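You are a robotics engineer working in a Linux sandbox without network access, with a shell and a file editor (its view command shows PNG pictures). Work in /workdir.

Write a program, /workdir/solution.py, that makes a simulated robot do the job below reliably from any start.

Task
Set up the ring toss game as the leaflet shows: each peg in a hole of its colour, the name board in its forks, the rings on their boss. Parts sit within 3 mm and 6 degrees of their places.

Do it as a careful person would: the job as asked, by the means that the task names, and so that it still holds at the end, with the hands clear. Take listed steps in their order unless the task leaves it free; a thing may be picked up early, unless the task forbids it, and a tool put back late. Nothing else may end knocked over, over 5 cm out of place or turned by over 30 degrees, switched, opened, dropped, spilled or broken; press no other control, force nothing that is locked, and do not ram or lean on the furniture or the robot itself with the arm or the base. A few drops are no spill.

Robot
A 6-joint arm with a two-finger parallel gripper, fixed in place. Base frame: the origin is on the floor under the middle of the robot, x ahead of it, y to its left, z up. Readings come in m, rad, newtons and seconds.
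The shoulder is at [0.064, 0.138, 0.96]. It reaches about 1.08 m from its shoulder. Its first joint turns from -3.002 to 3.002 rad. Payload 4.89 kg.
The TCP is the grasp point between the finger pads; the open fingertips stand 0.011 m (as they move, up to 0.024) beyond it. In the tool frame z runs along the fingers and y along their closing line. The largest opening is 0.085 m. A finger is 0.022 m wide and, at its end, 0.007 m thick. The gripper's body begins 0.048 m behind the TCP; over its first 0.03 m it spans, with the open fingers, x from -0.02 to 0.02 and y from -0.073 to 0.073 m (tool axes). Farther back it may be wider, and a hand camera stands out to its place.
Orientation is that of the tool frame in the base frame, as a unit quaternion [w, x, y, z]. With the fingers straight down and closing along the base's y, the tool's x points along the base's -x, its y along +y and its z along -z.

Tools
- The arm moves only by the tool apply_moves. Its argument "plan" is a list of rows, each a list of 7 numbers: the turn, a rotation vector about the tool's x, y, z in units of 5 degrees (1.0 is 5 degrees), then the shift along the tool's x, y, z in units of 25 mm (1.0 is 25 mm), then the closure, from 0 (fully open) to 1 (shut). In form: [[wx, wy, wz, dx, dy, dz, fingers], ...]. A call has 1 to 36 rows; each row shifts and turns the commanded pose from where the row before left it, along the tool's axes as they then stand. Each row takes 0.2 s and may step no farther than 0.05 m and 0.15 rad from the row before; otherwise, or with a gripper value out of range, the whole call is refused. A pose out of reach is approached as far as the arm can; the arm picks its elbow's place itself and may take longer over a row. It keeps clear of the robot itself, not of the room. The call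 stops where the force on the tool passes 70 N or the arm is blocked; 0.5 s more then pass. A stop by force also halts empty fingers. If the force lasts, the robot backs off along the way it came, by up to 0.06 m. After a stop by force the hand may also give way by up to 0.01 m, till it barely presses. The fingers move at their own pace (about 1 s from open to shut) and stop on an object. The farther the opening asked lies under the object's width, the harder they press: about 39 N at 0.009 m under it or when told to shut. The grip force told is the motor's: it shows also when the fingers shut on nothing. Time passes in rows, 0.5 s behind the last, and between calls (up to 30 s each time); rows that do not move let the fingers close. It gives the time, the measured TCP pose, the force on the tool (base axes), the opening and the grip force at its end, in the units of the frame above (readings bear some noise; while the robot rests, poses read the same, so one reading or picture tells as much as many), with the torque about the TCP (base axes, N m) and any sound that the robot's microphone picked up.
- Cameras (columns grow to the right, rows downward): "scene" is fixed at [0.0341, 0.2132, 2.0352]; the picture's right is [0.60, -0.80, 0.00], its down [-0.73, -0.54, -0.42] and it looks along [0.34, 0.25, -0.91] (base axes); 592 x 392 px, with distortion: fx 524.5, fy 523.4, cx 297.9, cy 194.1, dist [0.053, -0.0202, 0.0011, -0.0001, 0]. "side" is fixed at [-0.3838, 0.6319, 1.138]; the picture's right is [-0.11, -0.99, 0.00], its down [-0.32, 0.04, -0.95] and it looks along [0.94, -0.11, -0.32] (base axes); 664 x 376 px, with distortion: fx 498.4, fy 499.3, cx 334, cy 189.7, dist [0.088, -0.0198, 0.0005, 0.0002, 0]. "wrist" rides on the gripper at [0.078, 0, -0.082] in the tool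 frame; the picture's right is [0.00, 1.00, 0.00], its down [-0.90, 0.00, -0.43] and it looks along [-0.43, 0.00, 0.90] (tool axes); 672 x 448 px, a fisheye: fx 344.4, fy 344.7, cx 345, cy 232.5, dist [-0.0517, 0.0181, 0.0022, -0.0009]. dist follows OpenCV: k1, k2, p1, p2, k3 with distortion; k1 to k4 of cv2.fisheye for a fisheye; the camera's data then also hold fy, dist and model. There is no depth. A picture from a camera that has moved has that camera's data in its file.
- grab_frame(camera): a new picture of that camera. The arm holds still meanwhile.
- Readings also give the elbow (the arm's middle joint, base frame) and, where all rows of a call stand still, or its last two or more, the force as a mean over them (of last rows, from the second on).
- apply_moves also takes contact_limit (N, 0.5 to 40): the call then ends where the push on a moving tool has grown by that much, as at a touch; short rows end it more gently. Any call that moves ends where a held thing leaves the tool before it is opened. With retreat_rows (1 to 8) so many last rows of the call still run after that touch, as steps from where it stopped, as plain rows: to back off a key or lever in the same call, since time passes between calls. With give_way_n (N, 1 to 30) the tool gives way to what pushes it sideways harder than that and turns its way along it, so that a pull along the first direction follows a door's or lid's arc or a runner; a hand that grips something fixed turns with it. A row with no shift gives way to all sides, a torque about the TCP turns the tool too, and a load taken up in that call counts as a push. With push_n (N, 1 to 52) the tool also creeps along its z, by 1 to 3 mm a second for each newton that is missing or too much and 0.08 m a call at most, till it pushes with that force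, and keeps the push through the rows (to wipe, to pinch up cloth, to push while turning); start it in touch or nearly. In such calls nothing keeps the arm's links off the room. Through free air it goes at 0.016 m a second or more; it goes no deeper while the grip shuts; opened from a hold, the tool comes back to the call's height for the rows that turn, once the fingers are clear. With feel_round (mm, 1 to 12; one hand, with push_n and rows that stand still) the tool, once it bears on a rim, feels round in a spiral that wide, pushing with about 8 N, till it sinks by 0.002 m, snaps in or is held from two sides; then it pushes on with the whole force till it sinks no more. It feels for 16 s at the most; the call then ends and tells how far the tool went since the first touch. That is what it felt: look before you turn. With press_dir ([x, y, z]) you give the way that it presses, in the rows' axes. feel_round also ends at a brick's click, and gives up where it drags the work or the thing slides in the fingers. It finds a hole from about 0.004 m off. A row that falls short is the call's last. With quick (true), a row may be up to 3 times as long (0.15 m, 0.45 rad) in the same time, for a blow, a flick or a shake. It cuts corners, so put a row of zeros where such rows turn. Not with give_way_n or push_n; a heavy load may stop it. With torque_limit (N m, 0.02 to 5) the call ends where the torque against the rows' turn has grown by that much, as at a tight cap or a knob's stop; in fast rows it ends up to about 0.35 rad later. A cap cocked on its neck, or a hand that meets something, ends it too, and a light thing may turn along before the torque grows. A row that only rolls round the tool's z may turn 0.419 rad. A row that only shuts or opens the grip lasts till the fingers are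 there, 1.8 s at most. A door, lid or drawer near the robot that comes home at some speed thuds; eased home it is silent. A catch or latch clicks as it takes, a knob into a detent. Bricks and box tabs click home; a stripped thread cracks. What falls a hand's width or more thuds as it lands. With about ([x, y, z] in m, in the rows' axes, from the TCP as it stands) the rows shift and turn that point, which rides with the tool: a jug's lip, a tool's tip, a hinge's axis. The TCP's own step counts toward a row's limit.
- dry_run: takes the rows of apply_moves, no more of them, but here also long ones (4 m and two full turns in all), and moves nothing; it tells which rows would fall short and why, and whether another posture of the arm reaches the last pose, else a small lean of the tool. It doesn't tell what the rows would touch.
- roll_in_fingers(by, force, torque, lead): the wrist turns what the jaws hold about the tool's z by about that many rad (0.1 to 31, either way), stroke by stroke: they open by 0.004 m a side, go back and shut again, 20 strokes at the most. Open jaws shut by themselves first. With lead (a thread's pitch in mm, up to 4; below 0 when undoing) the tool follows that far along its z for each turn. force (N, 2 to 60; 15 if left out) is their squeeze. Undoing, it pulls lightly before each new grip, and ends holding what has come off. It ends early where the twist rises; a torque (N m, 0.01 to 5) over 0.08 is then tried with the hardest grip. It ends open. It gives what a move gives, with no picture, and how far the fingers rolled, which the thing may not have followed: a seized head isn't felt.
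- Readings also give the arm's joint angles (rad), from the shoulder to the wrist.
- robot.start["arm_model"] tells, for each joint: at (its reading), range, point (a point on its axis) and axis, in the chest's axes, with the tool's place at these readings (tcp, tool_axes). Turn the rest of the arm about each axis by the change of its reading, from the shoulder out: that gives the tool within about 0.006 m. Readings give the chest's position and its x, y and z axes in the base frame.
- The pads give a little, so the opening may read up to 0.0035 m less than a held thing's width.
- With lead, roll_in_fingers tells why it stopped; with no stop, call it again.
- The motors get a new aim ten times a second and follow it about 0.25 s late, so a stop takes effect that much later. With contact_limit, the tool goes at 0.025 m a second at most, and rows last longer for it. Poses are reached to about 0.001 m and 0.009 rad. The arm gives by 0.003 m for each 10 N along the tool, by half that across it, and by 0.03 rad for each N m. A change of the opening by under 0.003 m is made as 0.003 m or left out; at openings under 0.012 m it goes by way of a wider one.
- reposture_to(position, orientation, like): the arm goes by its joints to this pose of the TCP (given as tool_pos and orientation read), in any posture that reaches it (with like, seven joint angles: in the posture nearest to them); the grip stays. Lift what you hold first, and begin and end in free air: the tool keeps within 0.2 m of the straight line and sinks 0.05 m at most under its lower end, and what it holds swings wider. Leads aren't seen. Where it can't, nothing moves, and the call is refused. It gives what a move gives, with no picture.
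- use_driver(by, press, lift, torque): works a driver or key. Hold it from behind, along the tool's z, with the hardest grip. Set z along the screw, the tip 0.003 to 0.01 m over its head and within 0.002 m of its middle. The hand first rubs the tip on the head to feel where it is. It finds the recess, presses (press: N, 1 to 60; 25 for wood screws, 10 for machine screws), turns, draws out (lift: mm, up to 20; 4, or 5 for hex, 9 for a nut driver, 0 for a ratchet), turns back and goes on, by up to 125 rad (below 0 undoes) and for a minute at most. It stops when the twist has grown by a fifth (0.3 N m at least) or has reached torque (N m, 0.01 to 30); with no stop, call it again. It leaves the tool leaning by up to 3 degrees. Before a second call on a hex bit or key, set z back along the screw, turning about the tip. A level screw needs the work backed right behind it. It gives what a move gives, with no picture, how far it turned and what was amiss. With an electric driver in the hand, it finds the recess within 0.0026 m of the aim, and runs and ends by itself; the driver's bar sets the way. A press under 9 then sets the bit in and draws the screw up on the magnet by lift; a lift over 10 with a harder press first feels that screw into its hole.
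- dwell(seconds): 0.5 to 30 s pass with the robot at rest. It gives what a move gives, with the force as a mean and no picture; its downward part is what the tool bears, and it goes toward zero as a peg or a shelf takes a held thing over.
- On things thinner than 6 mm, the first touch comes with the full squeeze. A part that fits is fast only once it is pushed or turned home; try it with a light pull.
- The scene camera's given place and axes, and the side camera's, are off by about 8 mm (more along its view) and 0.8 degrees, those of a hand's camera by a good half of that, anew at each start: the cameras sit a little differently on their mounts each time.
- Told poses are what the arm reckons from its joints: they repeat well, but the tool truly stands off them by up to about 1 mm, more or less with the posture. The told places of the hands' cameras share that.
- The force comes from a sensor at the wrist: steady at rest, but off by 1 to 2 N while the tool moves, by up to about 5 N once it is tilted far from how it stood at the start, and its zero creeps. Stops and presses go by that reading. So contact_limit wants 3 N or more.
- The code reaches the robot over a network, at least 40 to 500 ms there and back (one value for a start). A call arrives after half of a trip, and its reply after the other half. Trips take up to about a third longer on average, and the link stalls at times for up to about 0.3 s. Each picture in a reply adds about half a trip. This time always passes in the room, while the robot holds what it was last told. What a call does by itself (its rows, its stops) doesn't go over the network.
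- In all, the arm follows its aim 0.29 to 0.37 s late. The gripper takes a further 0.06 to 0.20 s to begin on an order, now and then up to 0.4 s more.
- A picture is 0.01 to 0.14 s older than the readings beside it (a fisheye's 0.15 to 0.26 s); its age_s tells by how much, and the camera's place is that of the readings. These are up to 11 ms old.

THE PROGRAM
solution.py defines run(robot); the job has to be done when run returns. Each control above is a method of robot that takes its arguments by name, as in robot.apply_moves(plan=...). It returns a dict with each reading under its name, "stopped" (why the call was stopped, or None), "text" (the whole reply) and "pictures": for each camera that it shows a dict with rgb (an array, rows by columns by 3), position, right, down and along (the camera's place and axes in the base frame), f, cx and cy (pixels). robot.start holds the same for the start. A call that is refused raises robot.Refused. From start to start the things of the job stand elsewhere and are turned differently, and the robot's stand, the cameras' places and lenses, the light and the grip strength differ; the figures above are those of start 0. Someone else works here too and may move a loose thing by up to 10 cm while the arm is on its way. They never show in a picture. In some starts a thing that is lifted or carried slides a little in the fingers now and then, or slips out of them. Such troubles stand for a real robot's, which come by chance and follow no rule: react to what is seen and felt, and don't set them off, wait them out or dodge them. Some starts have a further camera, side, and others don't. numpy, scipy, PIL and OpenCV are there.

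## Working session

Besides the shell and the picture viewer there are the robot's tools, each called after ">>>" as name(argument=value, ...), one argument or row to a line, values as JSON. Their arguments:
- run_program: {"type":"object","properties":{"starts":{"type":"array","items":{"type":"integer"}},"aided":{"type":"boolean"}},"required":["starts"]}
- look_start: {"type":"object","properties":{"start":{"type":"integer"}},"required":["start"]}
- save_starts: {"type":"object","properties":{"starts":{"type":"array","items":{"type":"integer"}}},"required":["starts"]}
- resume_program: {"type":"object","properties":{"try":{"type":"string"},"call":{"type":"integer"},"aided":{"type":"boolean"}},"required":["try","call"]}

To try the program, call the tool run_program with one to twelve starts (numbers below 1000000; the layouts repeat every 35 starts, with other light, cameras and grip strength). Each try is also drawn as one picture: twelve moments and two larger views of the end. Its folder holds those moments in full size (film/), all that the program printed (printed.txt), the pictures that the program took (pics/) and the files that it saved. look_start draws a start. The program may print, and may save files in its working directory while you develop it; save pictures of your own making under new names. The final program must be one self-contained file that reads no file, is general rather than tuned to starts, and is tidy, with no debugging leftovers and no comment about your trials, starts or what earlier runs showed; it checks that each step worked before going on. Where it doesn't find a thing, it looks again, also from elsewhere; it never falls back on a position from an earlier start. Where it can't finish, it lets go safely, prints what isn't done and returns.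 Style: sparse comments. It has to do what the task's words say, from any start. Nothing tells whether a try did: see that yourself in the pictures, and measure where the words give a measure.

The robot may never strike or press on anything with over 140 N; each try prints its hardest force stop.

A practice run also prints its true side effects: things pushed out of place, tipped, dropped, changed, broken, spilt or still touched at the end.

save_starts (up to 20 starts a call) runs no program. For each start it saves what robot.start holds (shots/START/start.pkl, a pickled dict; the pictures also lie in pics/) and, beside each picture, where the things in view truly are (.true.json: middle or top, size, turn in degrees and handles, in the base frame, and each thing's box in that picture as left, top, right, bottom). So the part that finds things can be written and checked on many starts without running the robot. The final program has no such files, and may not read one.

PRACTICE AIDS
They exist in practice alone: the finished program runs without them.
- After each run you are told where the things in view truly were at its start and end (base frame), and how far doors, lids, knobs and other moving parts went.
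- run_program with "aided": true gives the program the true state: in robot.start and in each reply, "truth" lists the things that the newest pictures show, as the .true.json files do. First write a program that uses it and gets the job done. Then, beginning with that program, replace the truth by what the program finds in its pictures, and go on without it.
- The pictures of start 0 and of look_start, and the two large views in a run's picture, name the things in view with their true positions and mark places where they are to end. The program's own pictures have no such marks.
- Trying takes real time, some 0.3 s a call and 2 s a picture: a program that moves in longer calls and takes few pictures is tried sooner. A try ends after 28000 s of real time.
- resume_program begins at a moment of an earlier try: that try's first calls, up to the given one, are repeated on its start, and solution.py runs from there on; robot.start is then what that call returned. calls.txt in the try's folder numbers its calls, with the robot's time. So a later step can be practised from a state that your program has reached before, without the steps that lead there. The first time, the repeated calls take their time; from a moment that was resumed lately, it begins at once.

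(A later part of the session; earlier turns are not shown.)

View /workdir/v/0_scene.png

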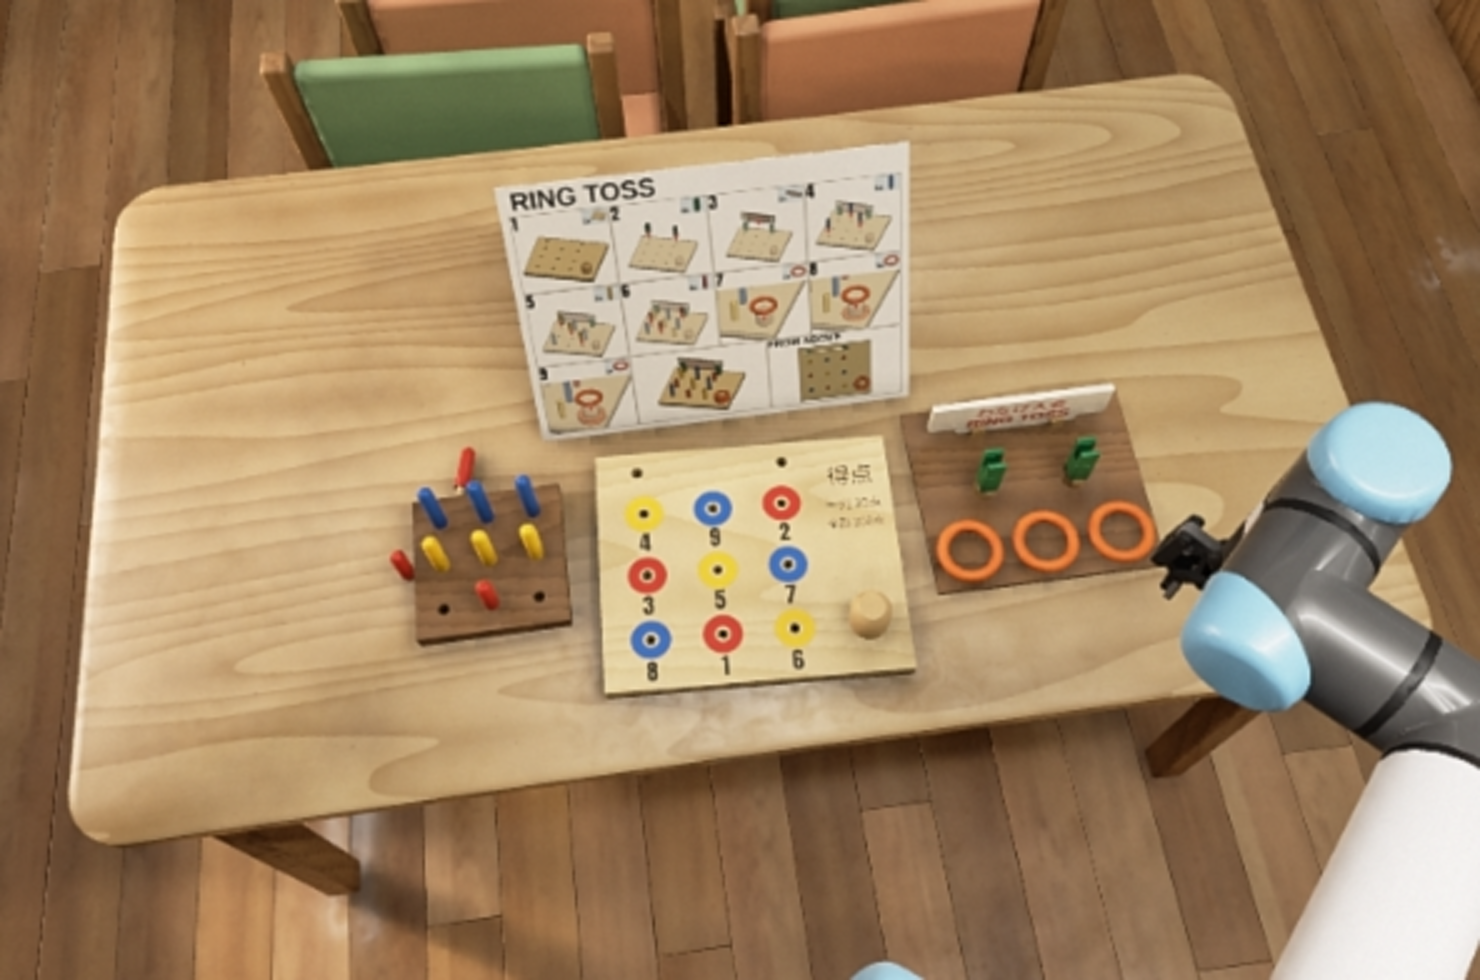

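View /workdir/v/0_side.png

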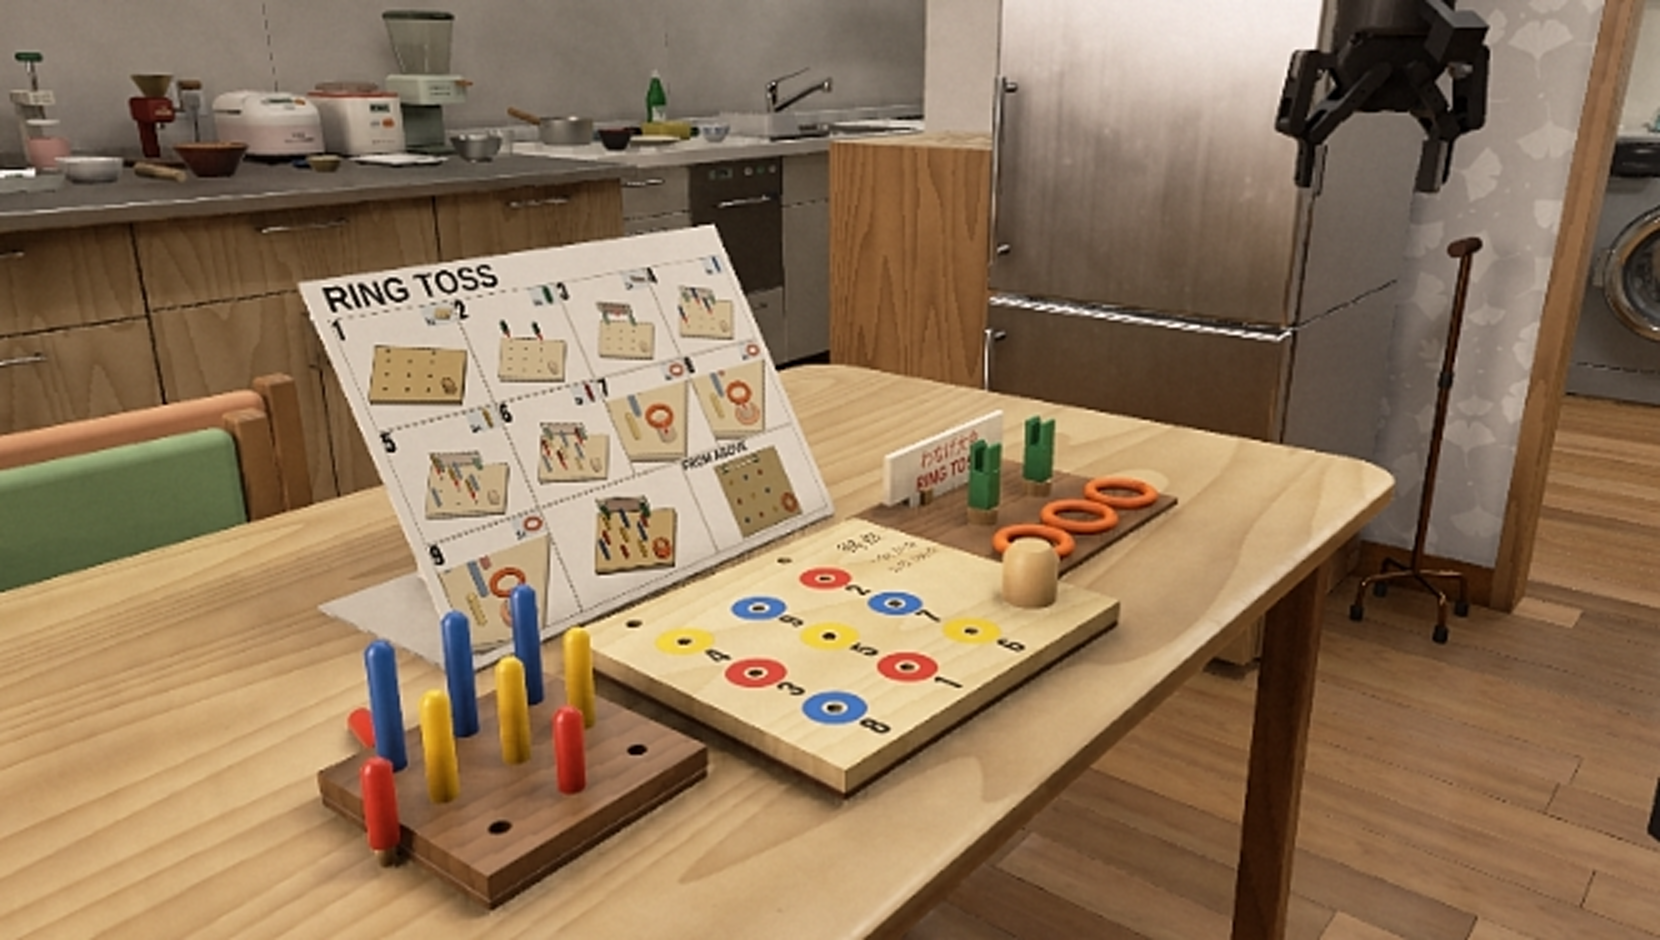

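View /workdir/v/grid0.png

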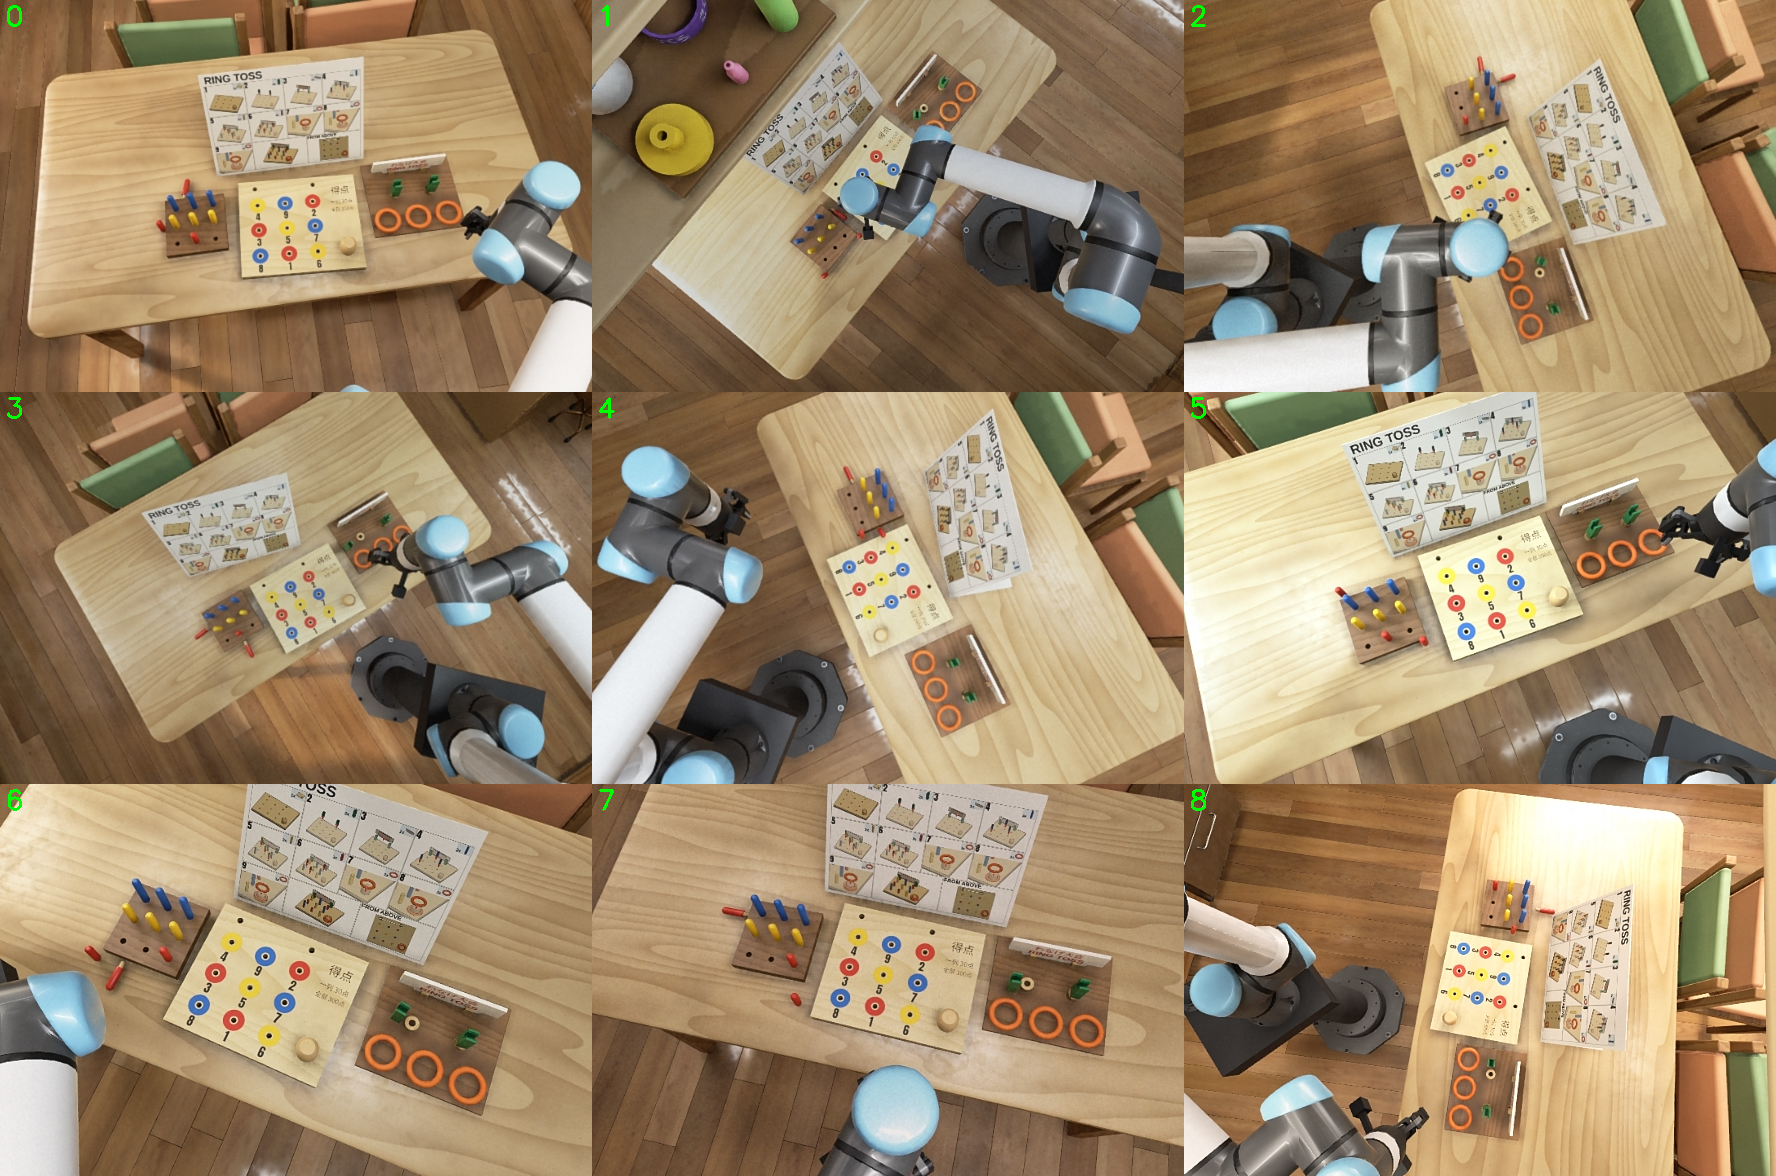

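View /workdir/v/grid1.png

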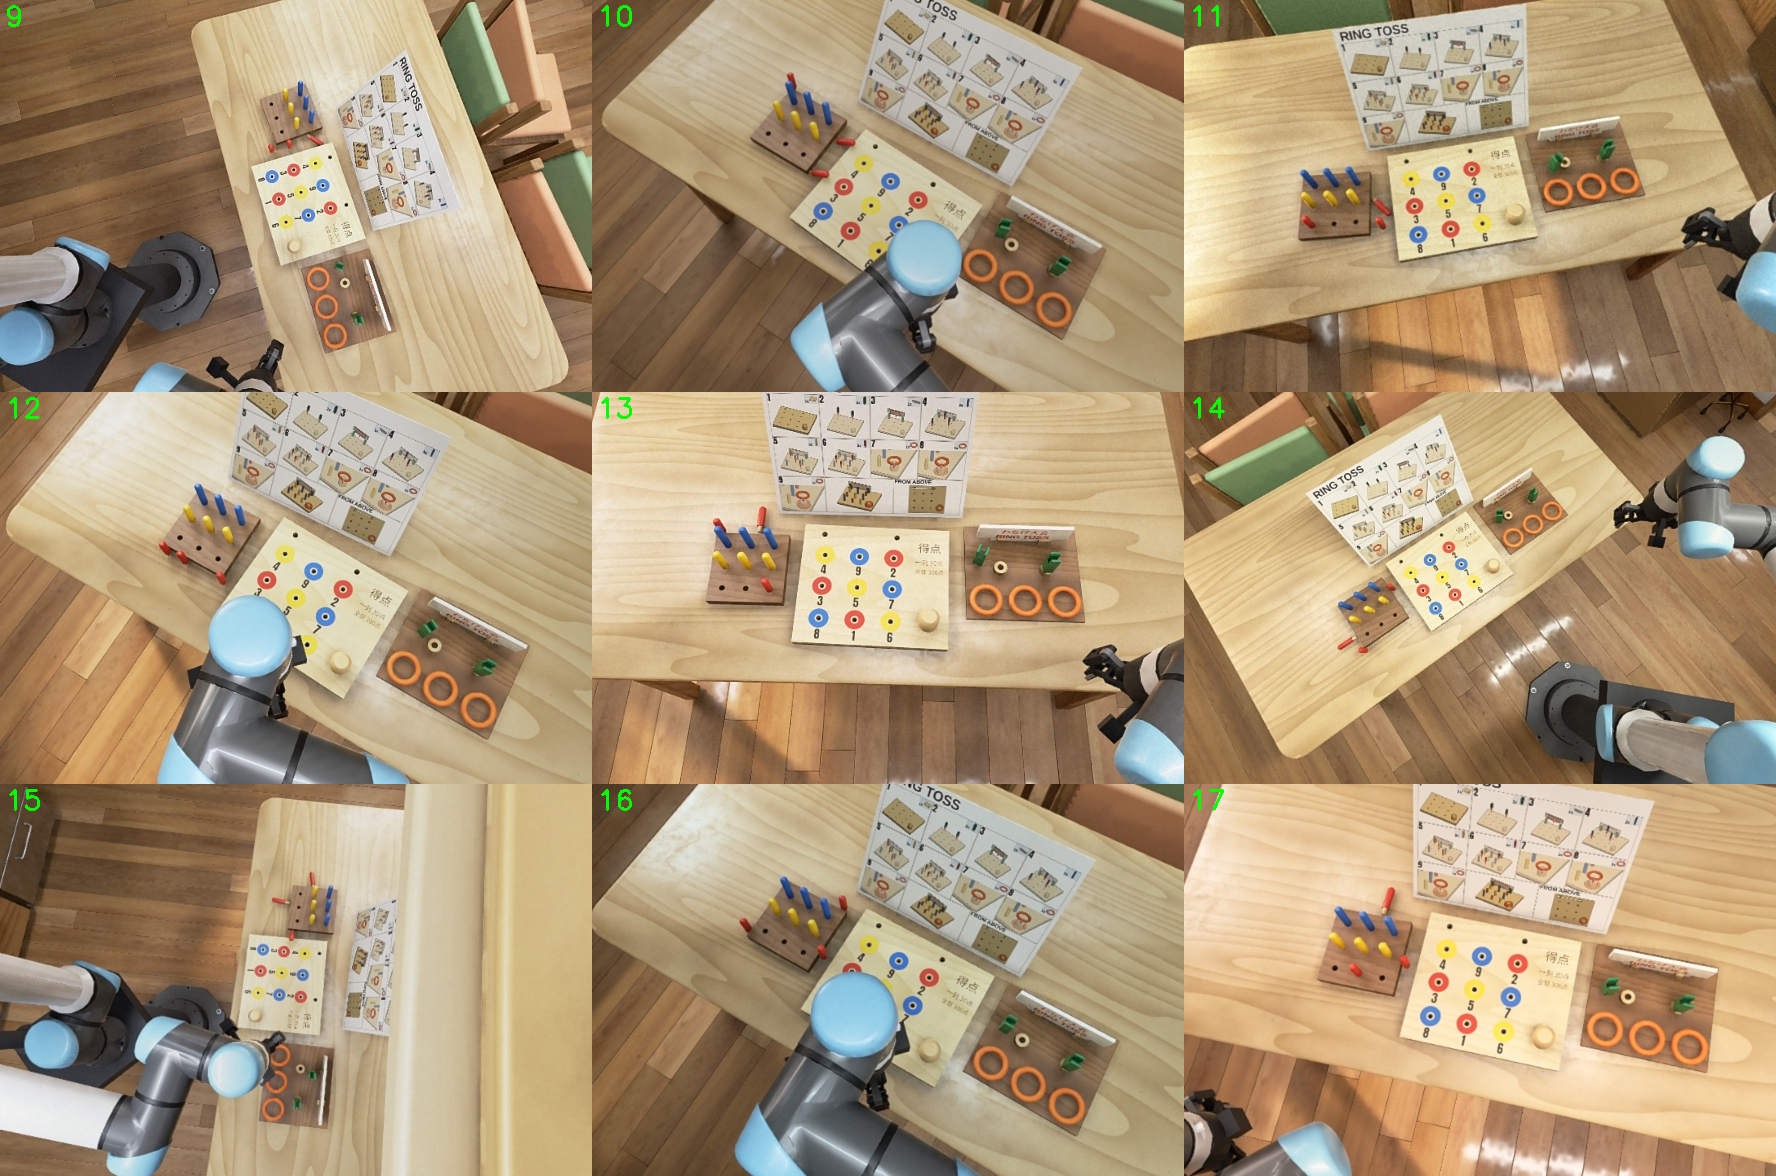

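View /workdir/v/grid2.png

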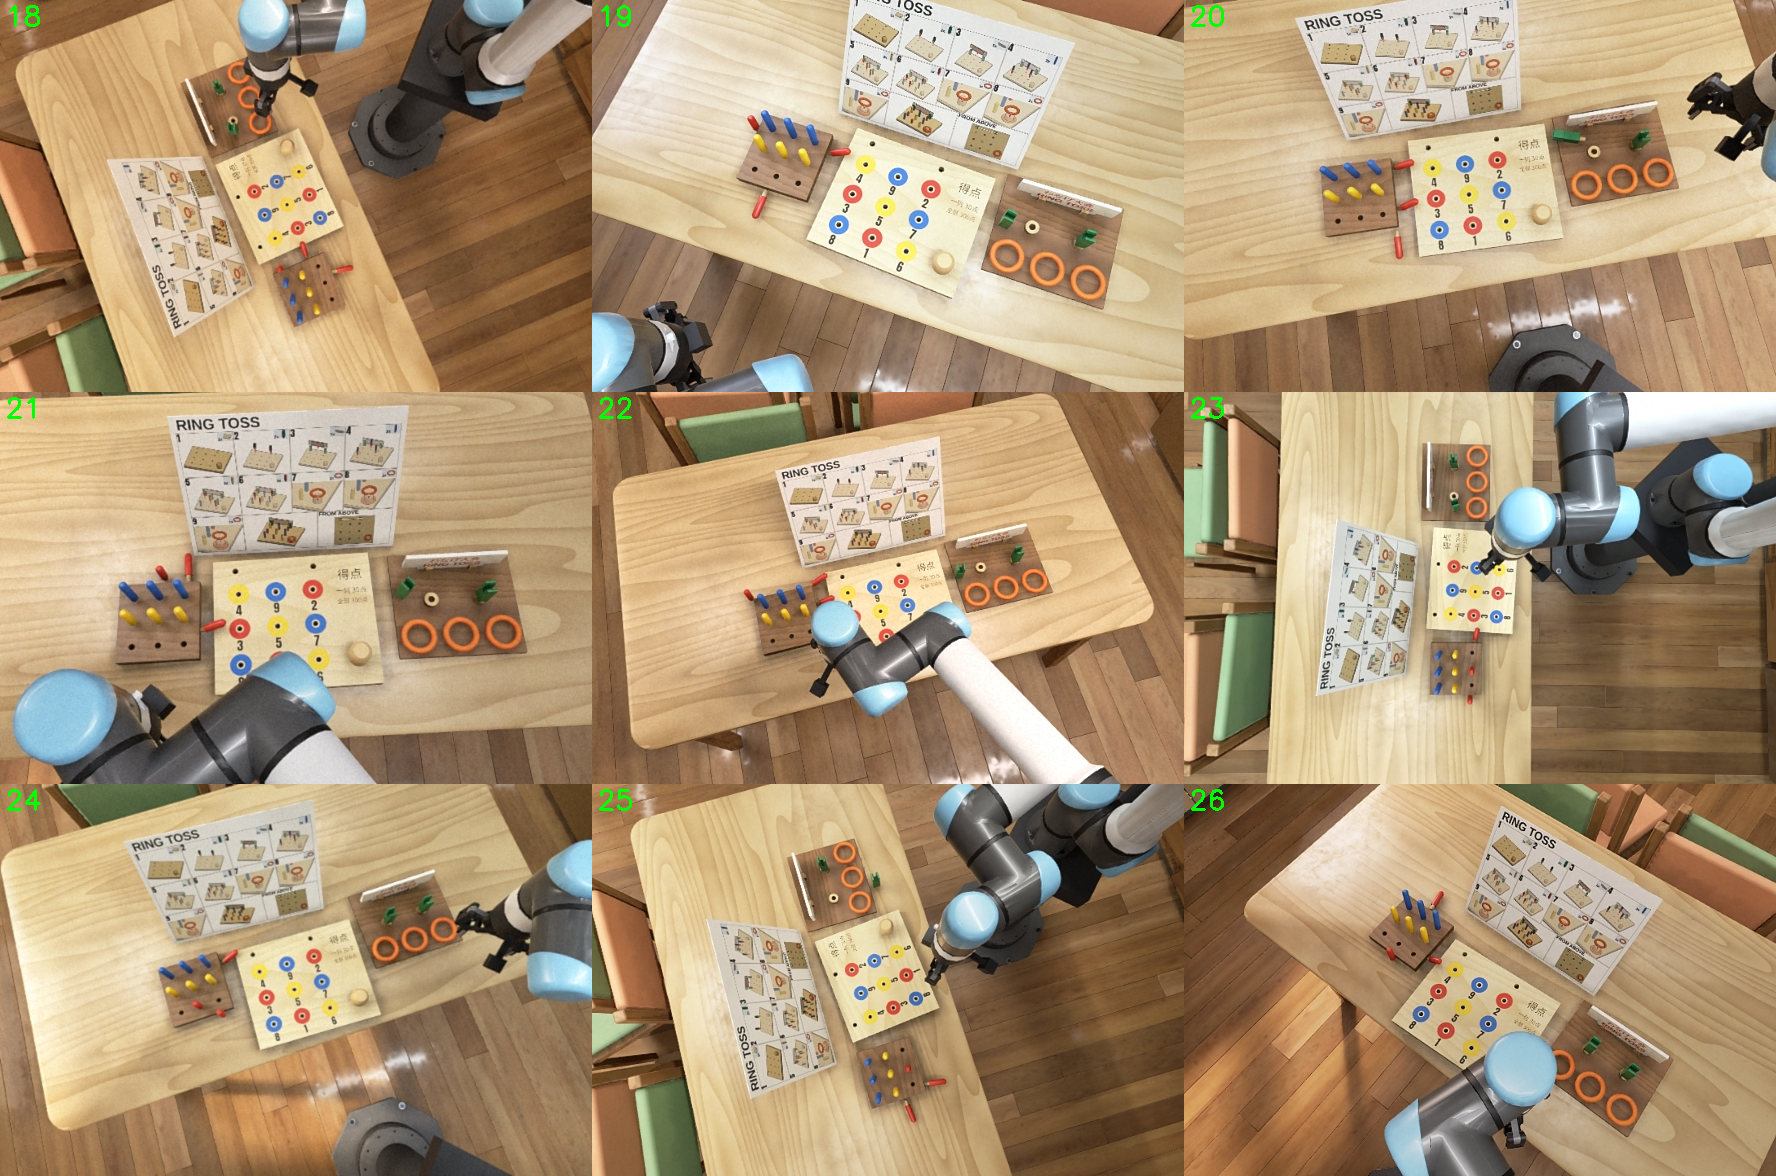

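View /workdir/v/grid3.png

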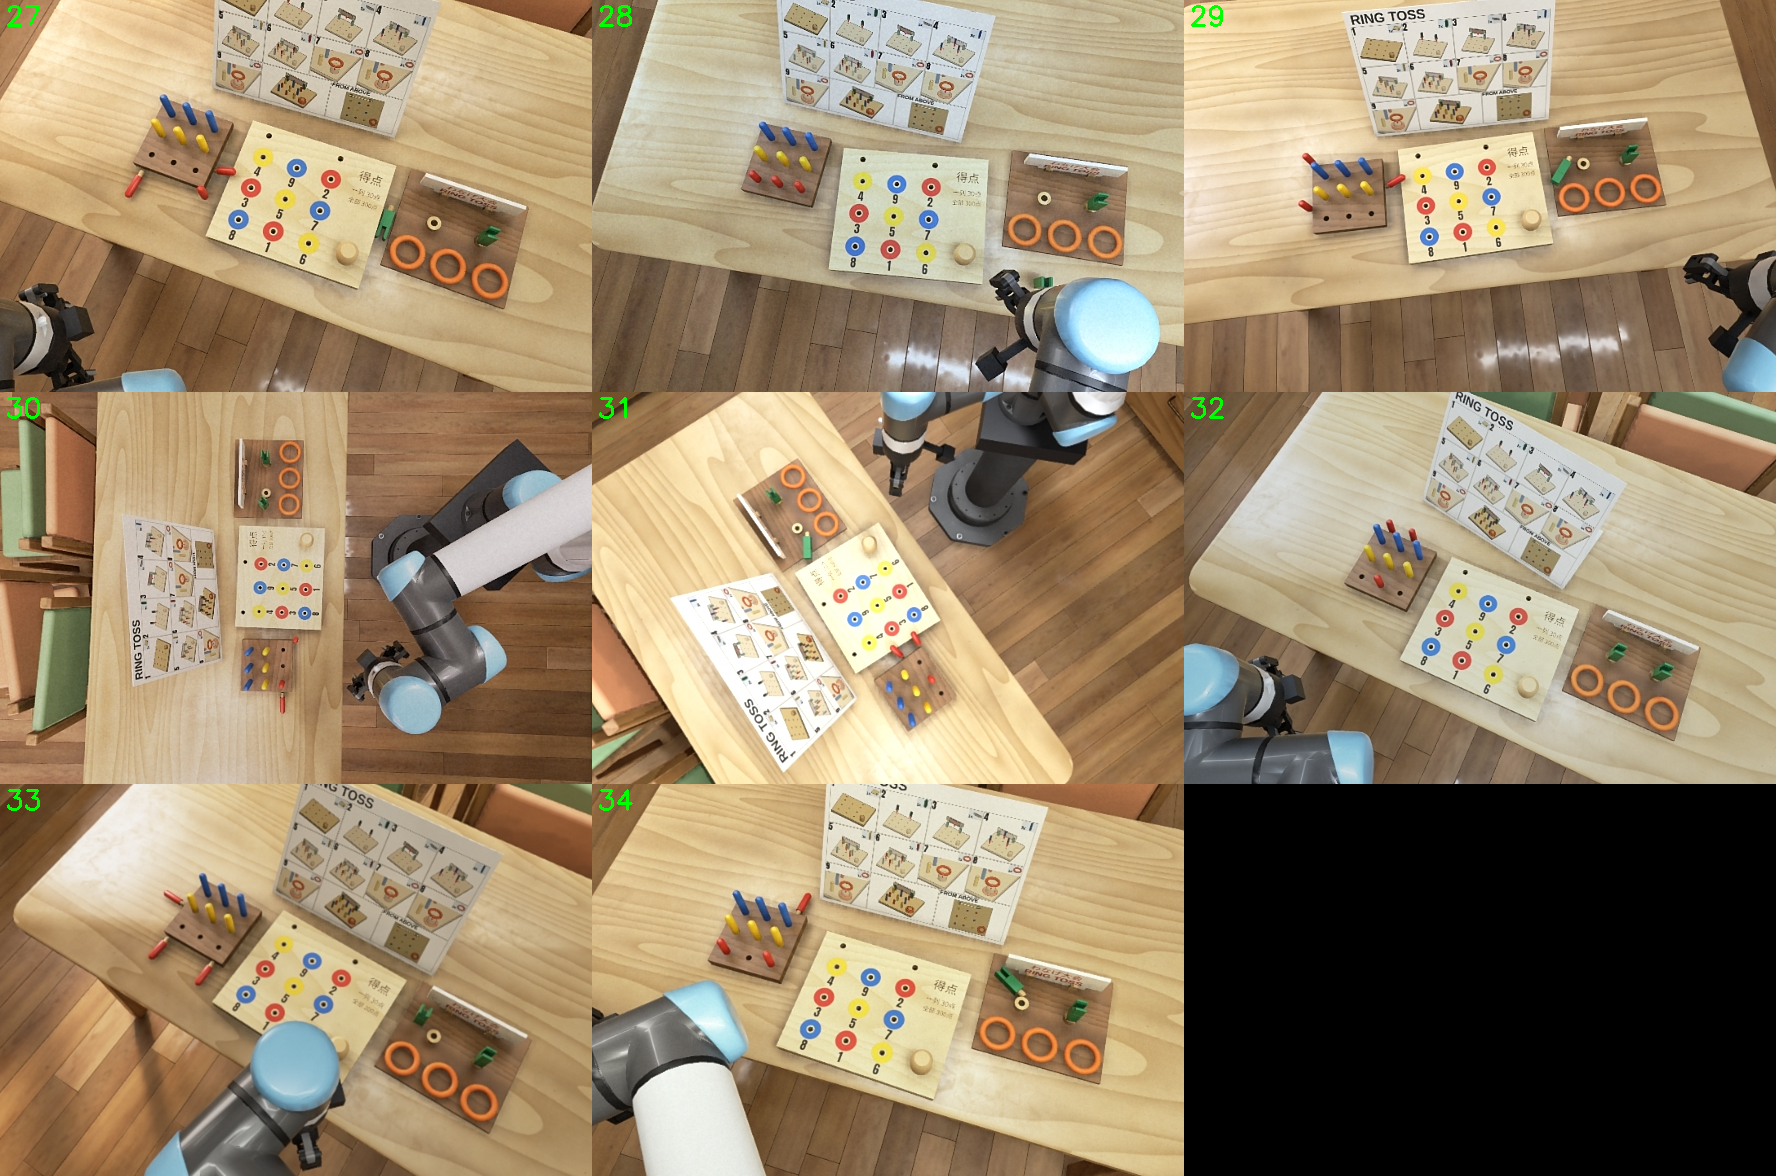

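```bash
cd /workdir; cat > tr.py <<'E'
import json, pickle, numpy as np
def truth(s):
    out=[]
    for c in ['scene','side','wrist']:
        try: t=json.load(open(f'shots/{s}/pics/000_{c}.true.json'))['things']
        except FileNotFoundError: continue
        for x in t:
            if not any(x['name']==y['name'] and x['centre']==y['centre'] for y in out): out.append(x)
    return out
def start(s): return pickle.load(open(f'shots/{s}/start.pkl','rb'))
E
python3 -c "
from tr import *
for s in range(35):
    T=truth(s); d=start(s)
    b=[x for x in T if x['name']=='ring toss board'][0]
    a=np.radians(b['yaw']); R=np.array([[np.cos(a),np.sin(a)],[-np.sin(a),np.cos(a)]])
    print(s,len(T),'B',b['centre'],b['yaw'],b['foot_top_z'],'sh',d['chest position'],'tool',d['tool_pos'], 'rob in board',np.round(R@(-np.array(b['centre'][:2])),2))
    o=''
    for x in T:
        p=R@(np.array(x['centre'][:2])-b['centre'][:2])
        z=x['foot_top_z'][0]-b['foot_top_z'][0]
        if ('peg' in x['name'] and (abs(z-0.008)>0.002 or x['tilt'])) or 'fork' in x['name'] or 'name' in x['name']:
            o+=' %s(%.3f,%.3f,z%.3f,y%d,t%d)'%(x['name'][:3],p[0],p[1],z,(x['yaw']-b['yaw']+180)%360-180,x['tilt'])
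    print('    ',o)
"
```

```text
0 16 B [0.457, 0.528, 0.754] -48.0 [0.72, 0.788] sh [0.0, -0.0001, 0.9601] tool [0.5474, 0.1199, 1.046] rob in board [ 0.09 -0.69]
      red(-0.307,0.136,z-0.002,y170,t90) red(-0.365,0.019,z0.000,y-77,t0) gre(0.267,0.068,z0.008,y3,t0) gre(0.367,0.073,z0.008,y3,t0) nam(0.312,0.145,z0.008,y3,t0)
1 16 B [0.293, 0.568, 0.754] -43.0 [0.72, 0.788] sh [-0.0, 0.0, 0.9599] tool [0.2061, 0.6089, 1.0316] rob in board [ 0.17 -0.62]
      red(-0.370,-0.043,z0.000,y-6,t0) red(-0.200,-0.055,z0.000,y147,t0) red(-0.187,0.045,z-0.002,y3,t90) gre(0.226,0.033,z0.008,y-142,t0) gre(0.365,0.029,z0.008,y-2,t0) nam(0.318,0.105,z0.008,y-2,t0)
2 16 B [0.374, 0.518, 0.754] -38.0 [0.72, 0.788] sh [0.0001, -0.0001, 0.9598] tool [0.4276, 0.3702, 1.0551] rob in board [ 0.02 -0.64]
      red(-0.374,0.152,z-0.001,y73,t90) red(-0.303,0.206,z-0.003,y176,t90) gre(0.245,0.048,z0.008,y130,t0) gre(0.378,0.023,z0.008,y-7,t0) nam(0.336,0.104,z0.008,y-7,t0)
3 16 B [0.287, 0.583, 0.754] -48.0 [0.72, 0.788] sh [0.0, 0.0, 0.96] tool [0.3992, 0.3885, 1.0149] rob in board [ 0.24 -0.6 ]
      red(-0.269,-0.059,z-0.002,y179,t90) red(-0.384,0.070,z-0.002,y-80,t90) gre(0.211,0.086,z0.008,y96,t0) gre(0.374,0.105,z0.008,y3,t0) nam(0.321,0.177,z0.008,y3,t0)
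4 16 B [0.265, 0.549, 0.754] -45.0 [0.72, 0.788] sh [-0.0001, -0.0002, 0.96] tool [-0.0825, 0.5017, 1.0228] rob in board [ 0.2  -0.58]
      red(-0.170,0.050,z-0.005,y111,t43) red(-0.186,-0.008,z0.000,y-89,t0) red(-0.392,0.036,z-0.002,y91,t90) gre(0.271,0.074,z0.008,y0,t0) gre(0.371,0.075,z0.008,y0,t0) nam(0.320,0.149,z0.008,y0,t0)
5 16 B [0.297, 0.569, 0.754] -47.0 [0.72, 0.788] sh [0.0001, 0.0002, 0.9599] tool [0.4221, 0.2517, 0.9936] rob in board [ 0.21 -0.61]
      red(-0.354,0.101,z0.000,y110,t0) red(-0.207,-0.074,z0.000,y55,t0) gre(0.261,0.047,z0.008,y2,t0) gre(0.361,0.050,z0.008,y2,t0) nam(0.308,0.124,z0.008,y2,t0)
6 16 B [0.384, 0.616, 0.754] -47.0 [0.72, 0.788] sh [-0.0, -0.0001, 0.9597] tool [0.0336, 0.6338, 1.0386] rob in board [ 0.19 -0.7 ]
      red(-0.293,-0.091,z-0.002,y1,t90) red(-0.343,-0.074,z0.000,y155,t0) gre(0.251,0.054,z0.008,y-8,t0) gre(0.382,0.057,z0.008,y2,t0) nam(0.330,0.130,z0.008,y2,t0)
7 16 B [0.506, 0.571, 0.754] -46.0 [0.72, 0.788] sh [0.0002, -0.0001, 0.9601] tool [0.3145, 0.3011, 1.0456] rob in board [ 0.06 -0.76]
      red(-0.196,-0.110,z0.000,y-29,t0) red(-0.394,0.062,z-0.003,y-88,t90) gre(0.234,0.027,z0.008,y2,t0) gre(0.365,0.045,z0.008,y1,t0) nam(0.314,0.119,z0.008,y1,t0)
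8 16 B [0.387, 0.517, 0.754] -47.0 [0.72, 0.788] sh [-0.0001, -0.0001, 0.96] tool [0.5621, 0.1694, 1.0434] rob in board [ 0.11 -0.64]
      red(-0.290,0.161,z-0.002,y-180,t90) red(-0.196,0.067,z0.000,y-137,t0) gre(0.225,0.064,z0.008,y6,t0) gre(0.360,0.073,z0.008,y2,t0) nam(0.308,0.147,z0.008,y2,t0)
9 16 B [0.437, 0.571, 0.754] -44.0 [0.72, 0.788] sh [0.0002, -0.0001, 0.96] tool [0.5315, 0.1782, 1.0198] rob in board [ 0.08 -0.71]
      red(-0.190,-0.000,z0.000,y11,t0) red(-0.194,-0.058,z0.000,y-80,t0) red(-0.189,0.086,z-0.004,y129,t90) gre(0.211,0.029,z0.008,y55,t0) gre(0.365,0.030,z0.008,y-1,t0) nam(0.317,0.107,z0.008,y-1,t0)
10 16 B [0.339, 0.539, 0.754] -49.0 [0.72, 0.788] sh [0.0001, 0.0002, 0.96] tool [0.3235, 0.2912, 0.9803] rob in board [ 0.18 -0.61]
      red(-0.181,0.079,z-0.004,y-83,t57) red(-0.378,0.128,z0.000,y-10,t0) red(-0.175,-0.019,z-0.005,y-93,t53) gre(0.222,0.103,z0.008,y20,t0) gre(0.354,0.104,z0.008,y4,t0) nam(0.300,0.175,z0.008,y4,t0)
11 16 B [0.502, 0.573, 0.754] -45.0 [0.72, 0.788] sh [0.0001, 0.0001, 0.96] tool [0.5456, 0.0989, 1.0453] rob in board [ 0.05 -0.76]
      red(-0.190,-0.043,z0.000,y91,t0) red(-0.190,0.010,z-0.004,y36,t90) gre(0.239,0.028,z0.008,y-66,t0) gre(0.370,0.040,z0.008,y0,t0) nam(0.320,0.115,z0.008,y0,t0)
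12 16 B [0.357, 0.634, 0.754] -48.0 [0.72, 0.788] sh [0.0001, -0.0, 0.9598] tool [0.2417, 0.4855, 1.0273] rob in board [ 0.23 -0.69]
      red(-0.289,-0.070,z0.000,y-129,t0) red(-0.191,-0.063,z0.000,y96,t0) red(-0.334,-0.073,z0.000,y164,t0) gre(0.230,0.075,z0.008,y154,t0) gre(0.363,0.069,z0.008,y3,t0) nam(0.308,0.141,z0.008,y3,t0)
13 16 B [0.423, 0.641, 0.754] -46.0 [0.72, 0.788] sh [-0.0, 0.0, 0.9598] tool [0.5119, 0.1897, 0.9712] rob in board [ 0.17 -0.75]
      red(-0.343,0.116,z0.000,y-161,t0) red(-0.263,0.151,z-0.003,y-180,t90) gre(0.225,0.065,z0.008,y-113,t0) gre(0.373,0.054,z0.008,y1,t0) nam(0.322,0.129,z0.008,y1,t0)
14 16 B [0.431, 0.643, 0.754] -45.0 [0.72, 0.788] sh [0.0, -0.0001, 0.9598] tool [0.5515, 0.1603, 0.995] rob in board [ 0.15 -0.76]
      red(-0.357,-0.063,z0.000,y-137,t0) red(-0.185,0.054,z0.000,y-106,t0) red(-0.392,-0.008,z-0.002,y89,t90) gre(0.232,0.044,z0.008,y-38,t0) gre(0.370,0.040,z0.008,y0,t0) nam(0.320,0.116,z0.008,y0,t0)
15 16 B [0.256, 0.54, 0.754] -44.0 [0.72, 0.788] sh [-0.0, -0.0001, 0.9598] tool [0.3924, 0.3742, 1.0452] rob in board [ 0.19 -0.57]
      red(-0.169,0.012,z-0.004,y-79,t44) red(-0.385,0.066,z-0.002,y-79,t90) red(-0.296,-0.040,z-0.004,y-8,t90) gre(0.284,0.118,z0.008,y2,t0) gre(0.373,0.080,z0.008,y-1,t0) nam(0.324,0.157,z0.008,y-1,t0)
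16 16 B [0.431, 0.644, 0.754] -45.0 [0.72, 0.788] sh [-0.0, 0.0, 0.9601] tool [0.3368, 0.4727, 1.049] rob in board [ 0.15 -0.76]
      red(-0.208,0.115,z0.000,y-144,t0) red(-0.362,-0.038,z0.000,y134,t0) red(-0.185,-0.008,z0.000,y90,t0) gre(0.228,0.045,z0.008,y-2,t0) gre(0.371,0.040,z0.008,y0,t0) nam(0.320,0.115,z0.008,y0,t0)
17 16 B [0.431, 0.573, 0.754] -45.0 [0.72, 0.788] sh [-0.0001, -0.0001, 0.96] tool [-0.0321, 0.5421, 0.9726] rob in board [ 0.1  -0.71]
      red(-0.260,0.146,z-0.004,y-3,t90) red(-0.185,0.014,z0.000,y123,t0) gre(0.228,0.045,z0.008,y17,t0) gre(0.370,0.040,z0.008,y0,t0) nam(0.320,0.115,z0.008,y0,t0)
18 16 B [0.367, 0.566, 0.754] -44.0 [0.72, 0.788] sh [-0.0, 0.0002, 0.9599] tool [0.4451, 0.365, 0.992] rob in board [ 0.13 -0.66]
      red(-0.176,-0.003,z-0.005,y-84,t54) red(-0.194,0.081,z0.000,y14,t0) red(-0.274,-0.082,z-0.002,y169,t90) gre(0.229,0.043,z0.008,y152,t0) gre(0.361,0.034,z0.008,y-1,t0) nam(0.312,0.110,z0.008,y-1,t0)
19 16 B [0.393, 0.6, 0.754] -48.0 [0.72, 0.788] sh [-0.0001, -0.0, 0.96] tool [-0.0168, 0.4812, 0.9823] rob in board [ 0.18 -0.69]
      red(-0.371,0.058,z0.000,y-146,t0) red(-0.175,0.069,z-0.005,y87,t53) red(-0.287,-0.098,z-0.002,y3,t90) gre(0.208,0.048,z0.008,y173,t0) gre(0.363,0.067,z0.008,y3,t0) nam(0.309,0.139,z0.008,y3,t0)
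20 16 B [0.328, 0.534, 0.754] -48.0 [0.72, 0.788] sh [-0.0001, -0.0001, 0.9599] tool [0.5599, 0.2395, 1.0652] rob in board [ 0.18 -0.6 ]
      red(-0.175,-0.018,z-0.004,y-81,t52) red(-0.206,-0.102,z-0.004,y2,t90) red(-0.177,0.077,z-0.004,y87,t53) gre(0.212,0.098,z0.008,y73,t90) gre(0.363,0.059,z0.008,y3,t0) nam(0.309,0.132,z0.008,y3,t0)
21 16 B [0.329, 0.62, 0.754] -44.0 [0.72, 0.788] sh [-0.0, -0.0, 0.9599] tool [0.0255, 0.6001, 1.0197] rob in board [ 0.19 -0.67]
      red(-0.161,-0.003,z0.006,y155,t54) red(-0.213,0.134,z-0.004,y1,t90) red(-0.260,0.114,z0.000,y-32,t0) gre(0.220,0.040,z0.008,y-55,t0) gre(0.376,0.022,z0.008,y-1,t0) nam(0.328,0.098,z0.008,y-1,t0)
22 16 B [0.429, 0.636, 0.754] -46.0 [0.72, 0.788] sh [-0.0003, 0.0001, 0.9601] tool [0.1869, 0.6103, 0.993] rob in board [ 0.16 -0.75]
      red(-0.369,0.113,z0.000,y-145,t0) red(-0.173,0.054,z-0.006,y115,t51) red(-0.182,0.118,z-0.005,y-151,t59) gre(0.199,0.042,z0.008,y80,t0) gre(0.368,0.054,z0.008,y1,t0) nam(0.316,0.129,z0.008,y1,t0)
23 16 B [0.31, 0.59, 0.754] -48.0 [0.72, 0.788] sh [-0.0002, 0.0001, 0.96] tool [0.2941, 0.502, 1.0736] rob in board [ 0.23 -0.63]
      red(-0.171,-0.022,z-0.005,y-152,t46) red(-0.366,-0.016,z0.000,y-41,t0) gre(0.227,0.069,z0.008,y-65,t0) gre(0.364,0.083,z0.008,y3,t0) nam(0.311,0.155,z0.008,y3,t0)
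24 16 B [0.362, 0.567, 0.754] -47.0 [0.72, 0.788] sh [0.0001, 0.0, 0.9601] tool [0.5373, 0.2689, 1.0117] rob in board [ 0.17 -0.65]
      red(-0.231,-0.019,z0.000,y148,t0) red(-0.176,0.125,z-0.004,y-154,t55) gre(0.262,0.102,z0.008,y2,t0) gre(0.361,0.106,z0.008,y2,t0) nam(0.309,0.179,z0.008,y2,t0)
25 16 B [0.319, 0.592, 0.754] -40.0 [0.72, 0.788] sh [0.0001, 0.0, 0.96] tool [0.1788, 0.5152, 1.0127] rob in board [ 0.14 -0.66]
      red(-0.398,0.056,z-0.002,y-88,t90) red(-0.353,-0.042,z0.000,y-15,t90) gre(0.263,-0.104,z0.000,y177,t0) gre(0.366,0.024,z0.008,y-5,t0) nam(0.323,0.103,z0.008,y-5,t0)
26 16 B [0.327, 0.536, 0.754] -42.0 [0.72, 0.788] sh [0.0001, -0.0002, 0.9601] tool [0.3414, 0.2867, 1.0298] rob in board [ 0.12 -0.62]
      red(-0.279,0.209,z0.000,y7,t90) red(-0.169,0.052,z-0.005,y-160,t45) red(-0.268,-0.000,z0.000,y45,t0) gre(0.272,0.076,z0.008,y-3,t0) gre(0.371,0.070,z0.008,y-3,t0) nam(0.326,0.148,z0.008,y-3,t0)
27 16 B [0.431, 0.565, 0.754] -44.0 [0.72, 0.788] sh [-0.0, 0.0, 0.96] tool [0.0303, 0.4341, 1.0271] rob in board [ 0.08 -0.71]
      red(-0.175,0.007,z-0.005,y80,t53) red(-0.196,-0.056,z0.000,y164,t0) red(-0.346,-0.077,z-0.002,y-6,t90) gre(0.174,0.015,z0.000,y57,t90) gre(0.366,0.039,z0.008,y-1,t0) nam(0.317,0.115,z0.008,y-1,t0)
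28 16 B [0.328, 0.622, 0.754] -41.0 [0.72, 0.788] sh [-0.0, 0.0002, 0.9599] tool [0.3178, 0.3529, 1.0702] rob in board [ 0.16 -0.68]
      gre(0.276,-0.123,z0.000,y91,t0) gre(0.382,0.051,z0.008,y-4,t0) nam(0.337,0.130,z0.008,y-4,t0)
29 16 B [0.502, 0.562, 0.754] -43.0 [0.72, 0.788] sh [0.0, -0.0001, 0.96] tool [0.5482, 0.1152, 1.0363] rob in board [ 0.02 -0.75]
      red(-0.372,0.025,z0.000,y-75,t0) red(-0.173,0.058,z-0.006,y61,t52) red(-0.360,0.135,z0.000,y149,t0) gre(0.213,0.032,z0.008,y140,t90) gre(0.363,0.035,z0.008,y-2,t0) nam(0.317,0.112,z0.008,y-2,t0)
30 16 B [0.355, 0.564, 0.754] -46.0 [0.72, 0.788] sh [-0.0, -0.0001, 0.9599] tool [0.0436, 0.5453, 1.0359] rob in board [ 0.16 -0.65]
      red(-0.394,-0.022,z-0.002,y-86,t90) red(-0.191,-0.057,z0.000,y-81,t0) gre(0.226,0.058,z0.008,y-129,t0) gre(0.367,0.057,z0.008,y1,t0) nam(0.315,0.131,z0.008,y1,t0)
31 16 B [0.389, 0.599, 0.754] -48.0 [0.72, 0.788] sh [-0.0, 0.0, 0.9601] tool [0.3516, 0.3338, 0.9985] rob in board [ 0.18 -0.69]
      red(-0.169,-0.051,z-0.004,y101,t44) red(-0.172,0.011,z-0.005,y160,t48) gre(0.210,0.066,z0.008,y-120,t90) gre(0.365,0.071,z0.008,y3,t0) nam(0.311,0.142,z0.008,y3,t0)
32 16 B [0.452, 0.515, 0.754] -45.0 [0.72, 0.788] sh [-0.0002, 0.0, 0.9601] tool [0.0659, 0.4599, 0.9664] rob in board [ 0.04 -0.68]
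      red(-0.267,0.141,z0.000,y177,t0) red(-0.326,0.139,z0.000,y75,t0) gre(0.264,0.066,z0.008,y0,t0) gre(0.365,0.066,z0.008,y0,t0) nam(0.315,0.141,z0.008,y0,t0)
33 16 B [0.392, 0.6, 0.754] -47.0 [0.72, 0.788] sh [-0.0002, -0.0001, 0.96] tool [0.3001, 0.3131, 1.0428] rob in board [ 0.17 -0.7 ]
      red(-0.220,-0.088,z-0.001,y-177,t90) red(-0.396,0.026,z-0.004,y88,t90) red(-0.343,-0.094,z-0.002,y-2,t90) gre(0.225,0.071,z0.008,y94,t0) gre(0.365,0.062,z0.008,y2,t0) nam(0.312,0.134,z0.008,y2,t0)
34 16 B [0.317, 0.539, 0.754] -47.0 [0.72, 0.788] sh [0.0, 0.0, 0.9601] tool [-0.0585, 0.5104, 1.0573] rob in board [ 0.18 -0.6 ]
      red(-0.239,0.189,z-0.002,y-5,t90) gre(0.244,0.143,z0.008,y-32,t90) gre(0.373,0.108,z0.008,y2,t0) nam(0.321,0.181,z0.008,y2,t0)
```

```bash
cd /workdir; cat > base.py <<'E'
import numpy as np, cv2, pickle, time
from scipy.spatial.transform import Rotation as Rot

def quat_R(q): return Rot.from_quat([q[1],q[2],q[3],q[0]]).as_matrix()
def R_quat(R):
    x,y,z,w=Rot.from_matrix(R).as_quat(); return [w,x,y,z]
def rv(v): return Rot.from_rotvec(v).as_matrix()
def down(yaw, pitch=0.0):
    # tool x points to heading yaw; pitch turns about the tool y
    x=np.array([np.cos(yaw),np.sin(yaw),0]); z=np.array([0,0,-1.]); y=np.cross(z,x)
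    return np.c_[x,y,z]@rv([0,pitch,0])
class Arm:
    def __init__(s,robot):
        s.r=robot; s.last=robot.start; s.g=0.0; s.log=[]
    @property
    def p(s): return np.array(s.last['tool_pos'])
    @property
    def R(s): return quat_R(s.last['orientation'])
    def rows(s,way,p=None,R=None,step=0.04,ang=0.13):
        p=s.p if p is None else p; R=s.R if R is None else R
        out=[]
        for p1,R1 in way:
            w=Rot.from_matrix(R.T@R1).as_rotvec()
            n=max(1,int(np.ceil(max(np.linalg.norm(p1-p)/step,np.linalg.norm(w)/ang))))
            d=(p1-p)/n
            for i in range(n):
                out.append(list(np.degrees(w/n)/5)+list(R.T@d/0.025)+[s.g]); R=R@rv(w/n)
            p=p1
        return [[float(v) for v in r] for r in out]
    def go(s,*way,step=0.04,**kw):
        rows=s.rows([(np.array(a,float),b) for a,b in way],step=step)
        for i in range(0,len(rows),36):
            s.last=s.r.apply_moves(plan=rows[i:i+36],**kw)
            if s.last['stopped']: break
        return s.last
    def snap(s,cam='wrist',tag=''):
        r=s.r.grab_frame(camera=cam); 
        s.log.append((tag,cam,r)); return r
    def save(s,name='log.pkl'):
        pickle.dump(s.log,open(name,'wb'))
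E
cat > e1.py <<'E'
def run(robot):
    A=Arm(robot)
    T=robot.start['truth']; print(str(T)[:600])
    T=T if isinstance(T,list) else T['things']
    b=[x for x in T if x['name']=='ring toss board'][0]
    a=np.radians(b['yaw']); B=rv([0,0,a]); c=np.array([*b['centre'][:2],0.72])
    W=lambda x,y,z: c+B@np.array([x,y,z])
    front=a-np.pi/2
    def mv(p,R,tag):
        t=time.time(); r=A.go((p,R)); print(tag,'err',np.round((A.p-p)*1000,2),np.round(np.degrees(Rot.from_matrix(R.T@A.R).as_rotvec()),2),r['stopped'],list(r.get('pictures',{})),round(time.time()-t,2),r['time_s'],r['joint angles'])
        t=time.time(); q=A.snap(tag=tag); print('  snap',round(time.time()-t,2))
        return r,q
    r,q=mv(W(0,-0.05,0.28),down(front),'board'); print(r['text']); print(q['text']); print(list(q))
    mv(W(-0.06,0.08,0.24),down(front,-0.5),'leaf1')
    mv(W(0.08,0.08,0.24),down(front,-0.5),'leaf2')
    mv(W(0.0,0.10,0.14),down(front,-0.5),'leaf3')
    mv(W(0,0,0.15),down(front),'board2')
    mv(W(0.3,0.05,0.15),down(front),'tray')
    mv(W(0.3,0.05,0.15),down(front+1.2),'tray2')
    mv(W(-0.28,0.05,0.15),down(front),'rack')
    mv(W(-0.34,0.05,0.15),down(front-1.5),'rack2')
    print(robot.dry_run(plan=[[0,0,30,0,0,0,0],[0,0,30,0,0,0,0]]))
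    A.save()
E
cat base.py e1.py > solution.py
```

```text
(no output)
```

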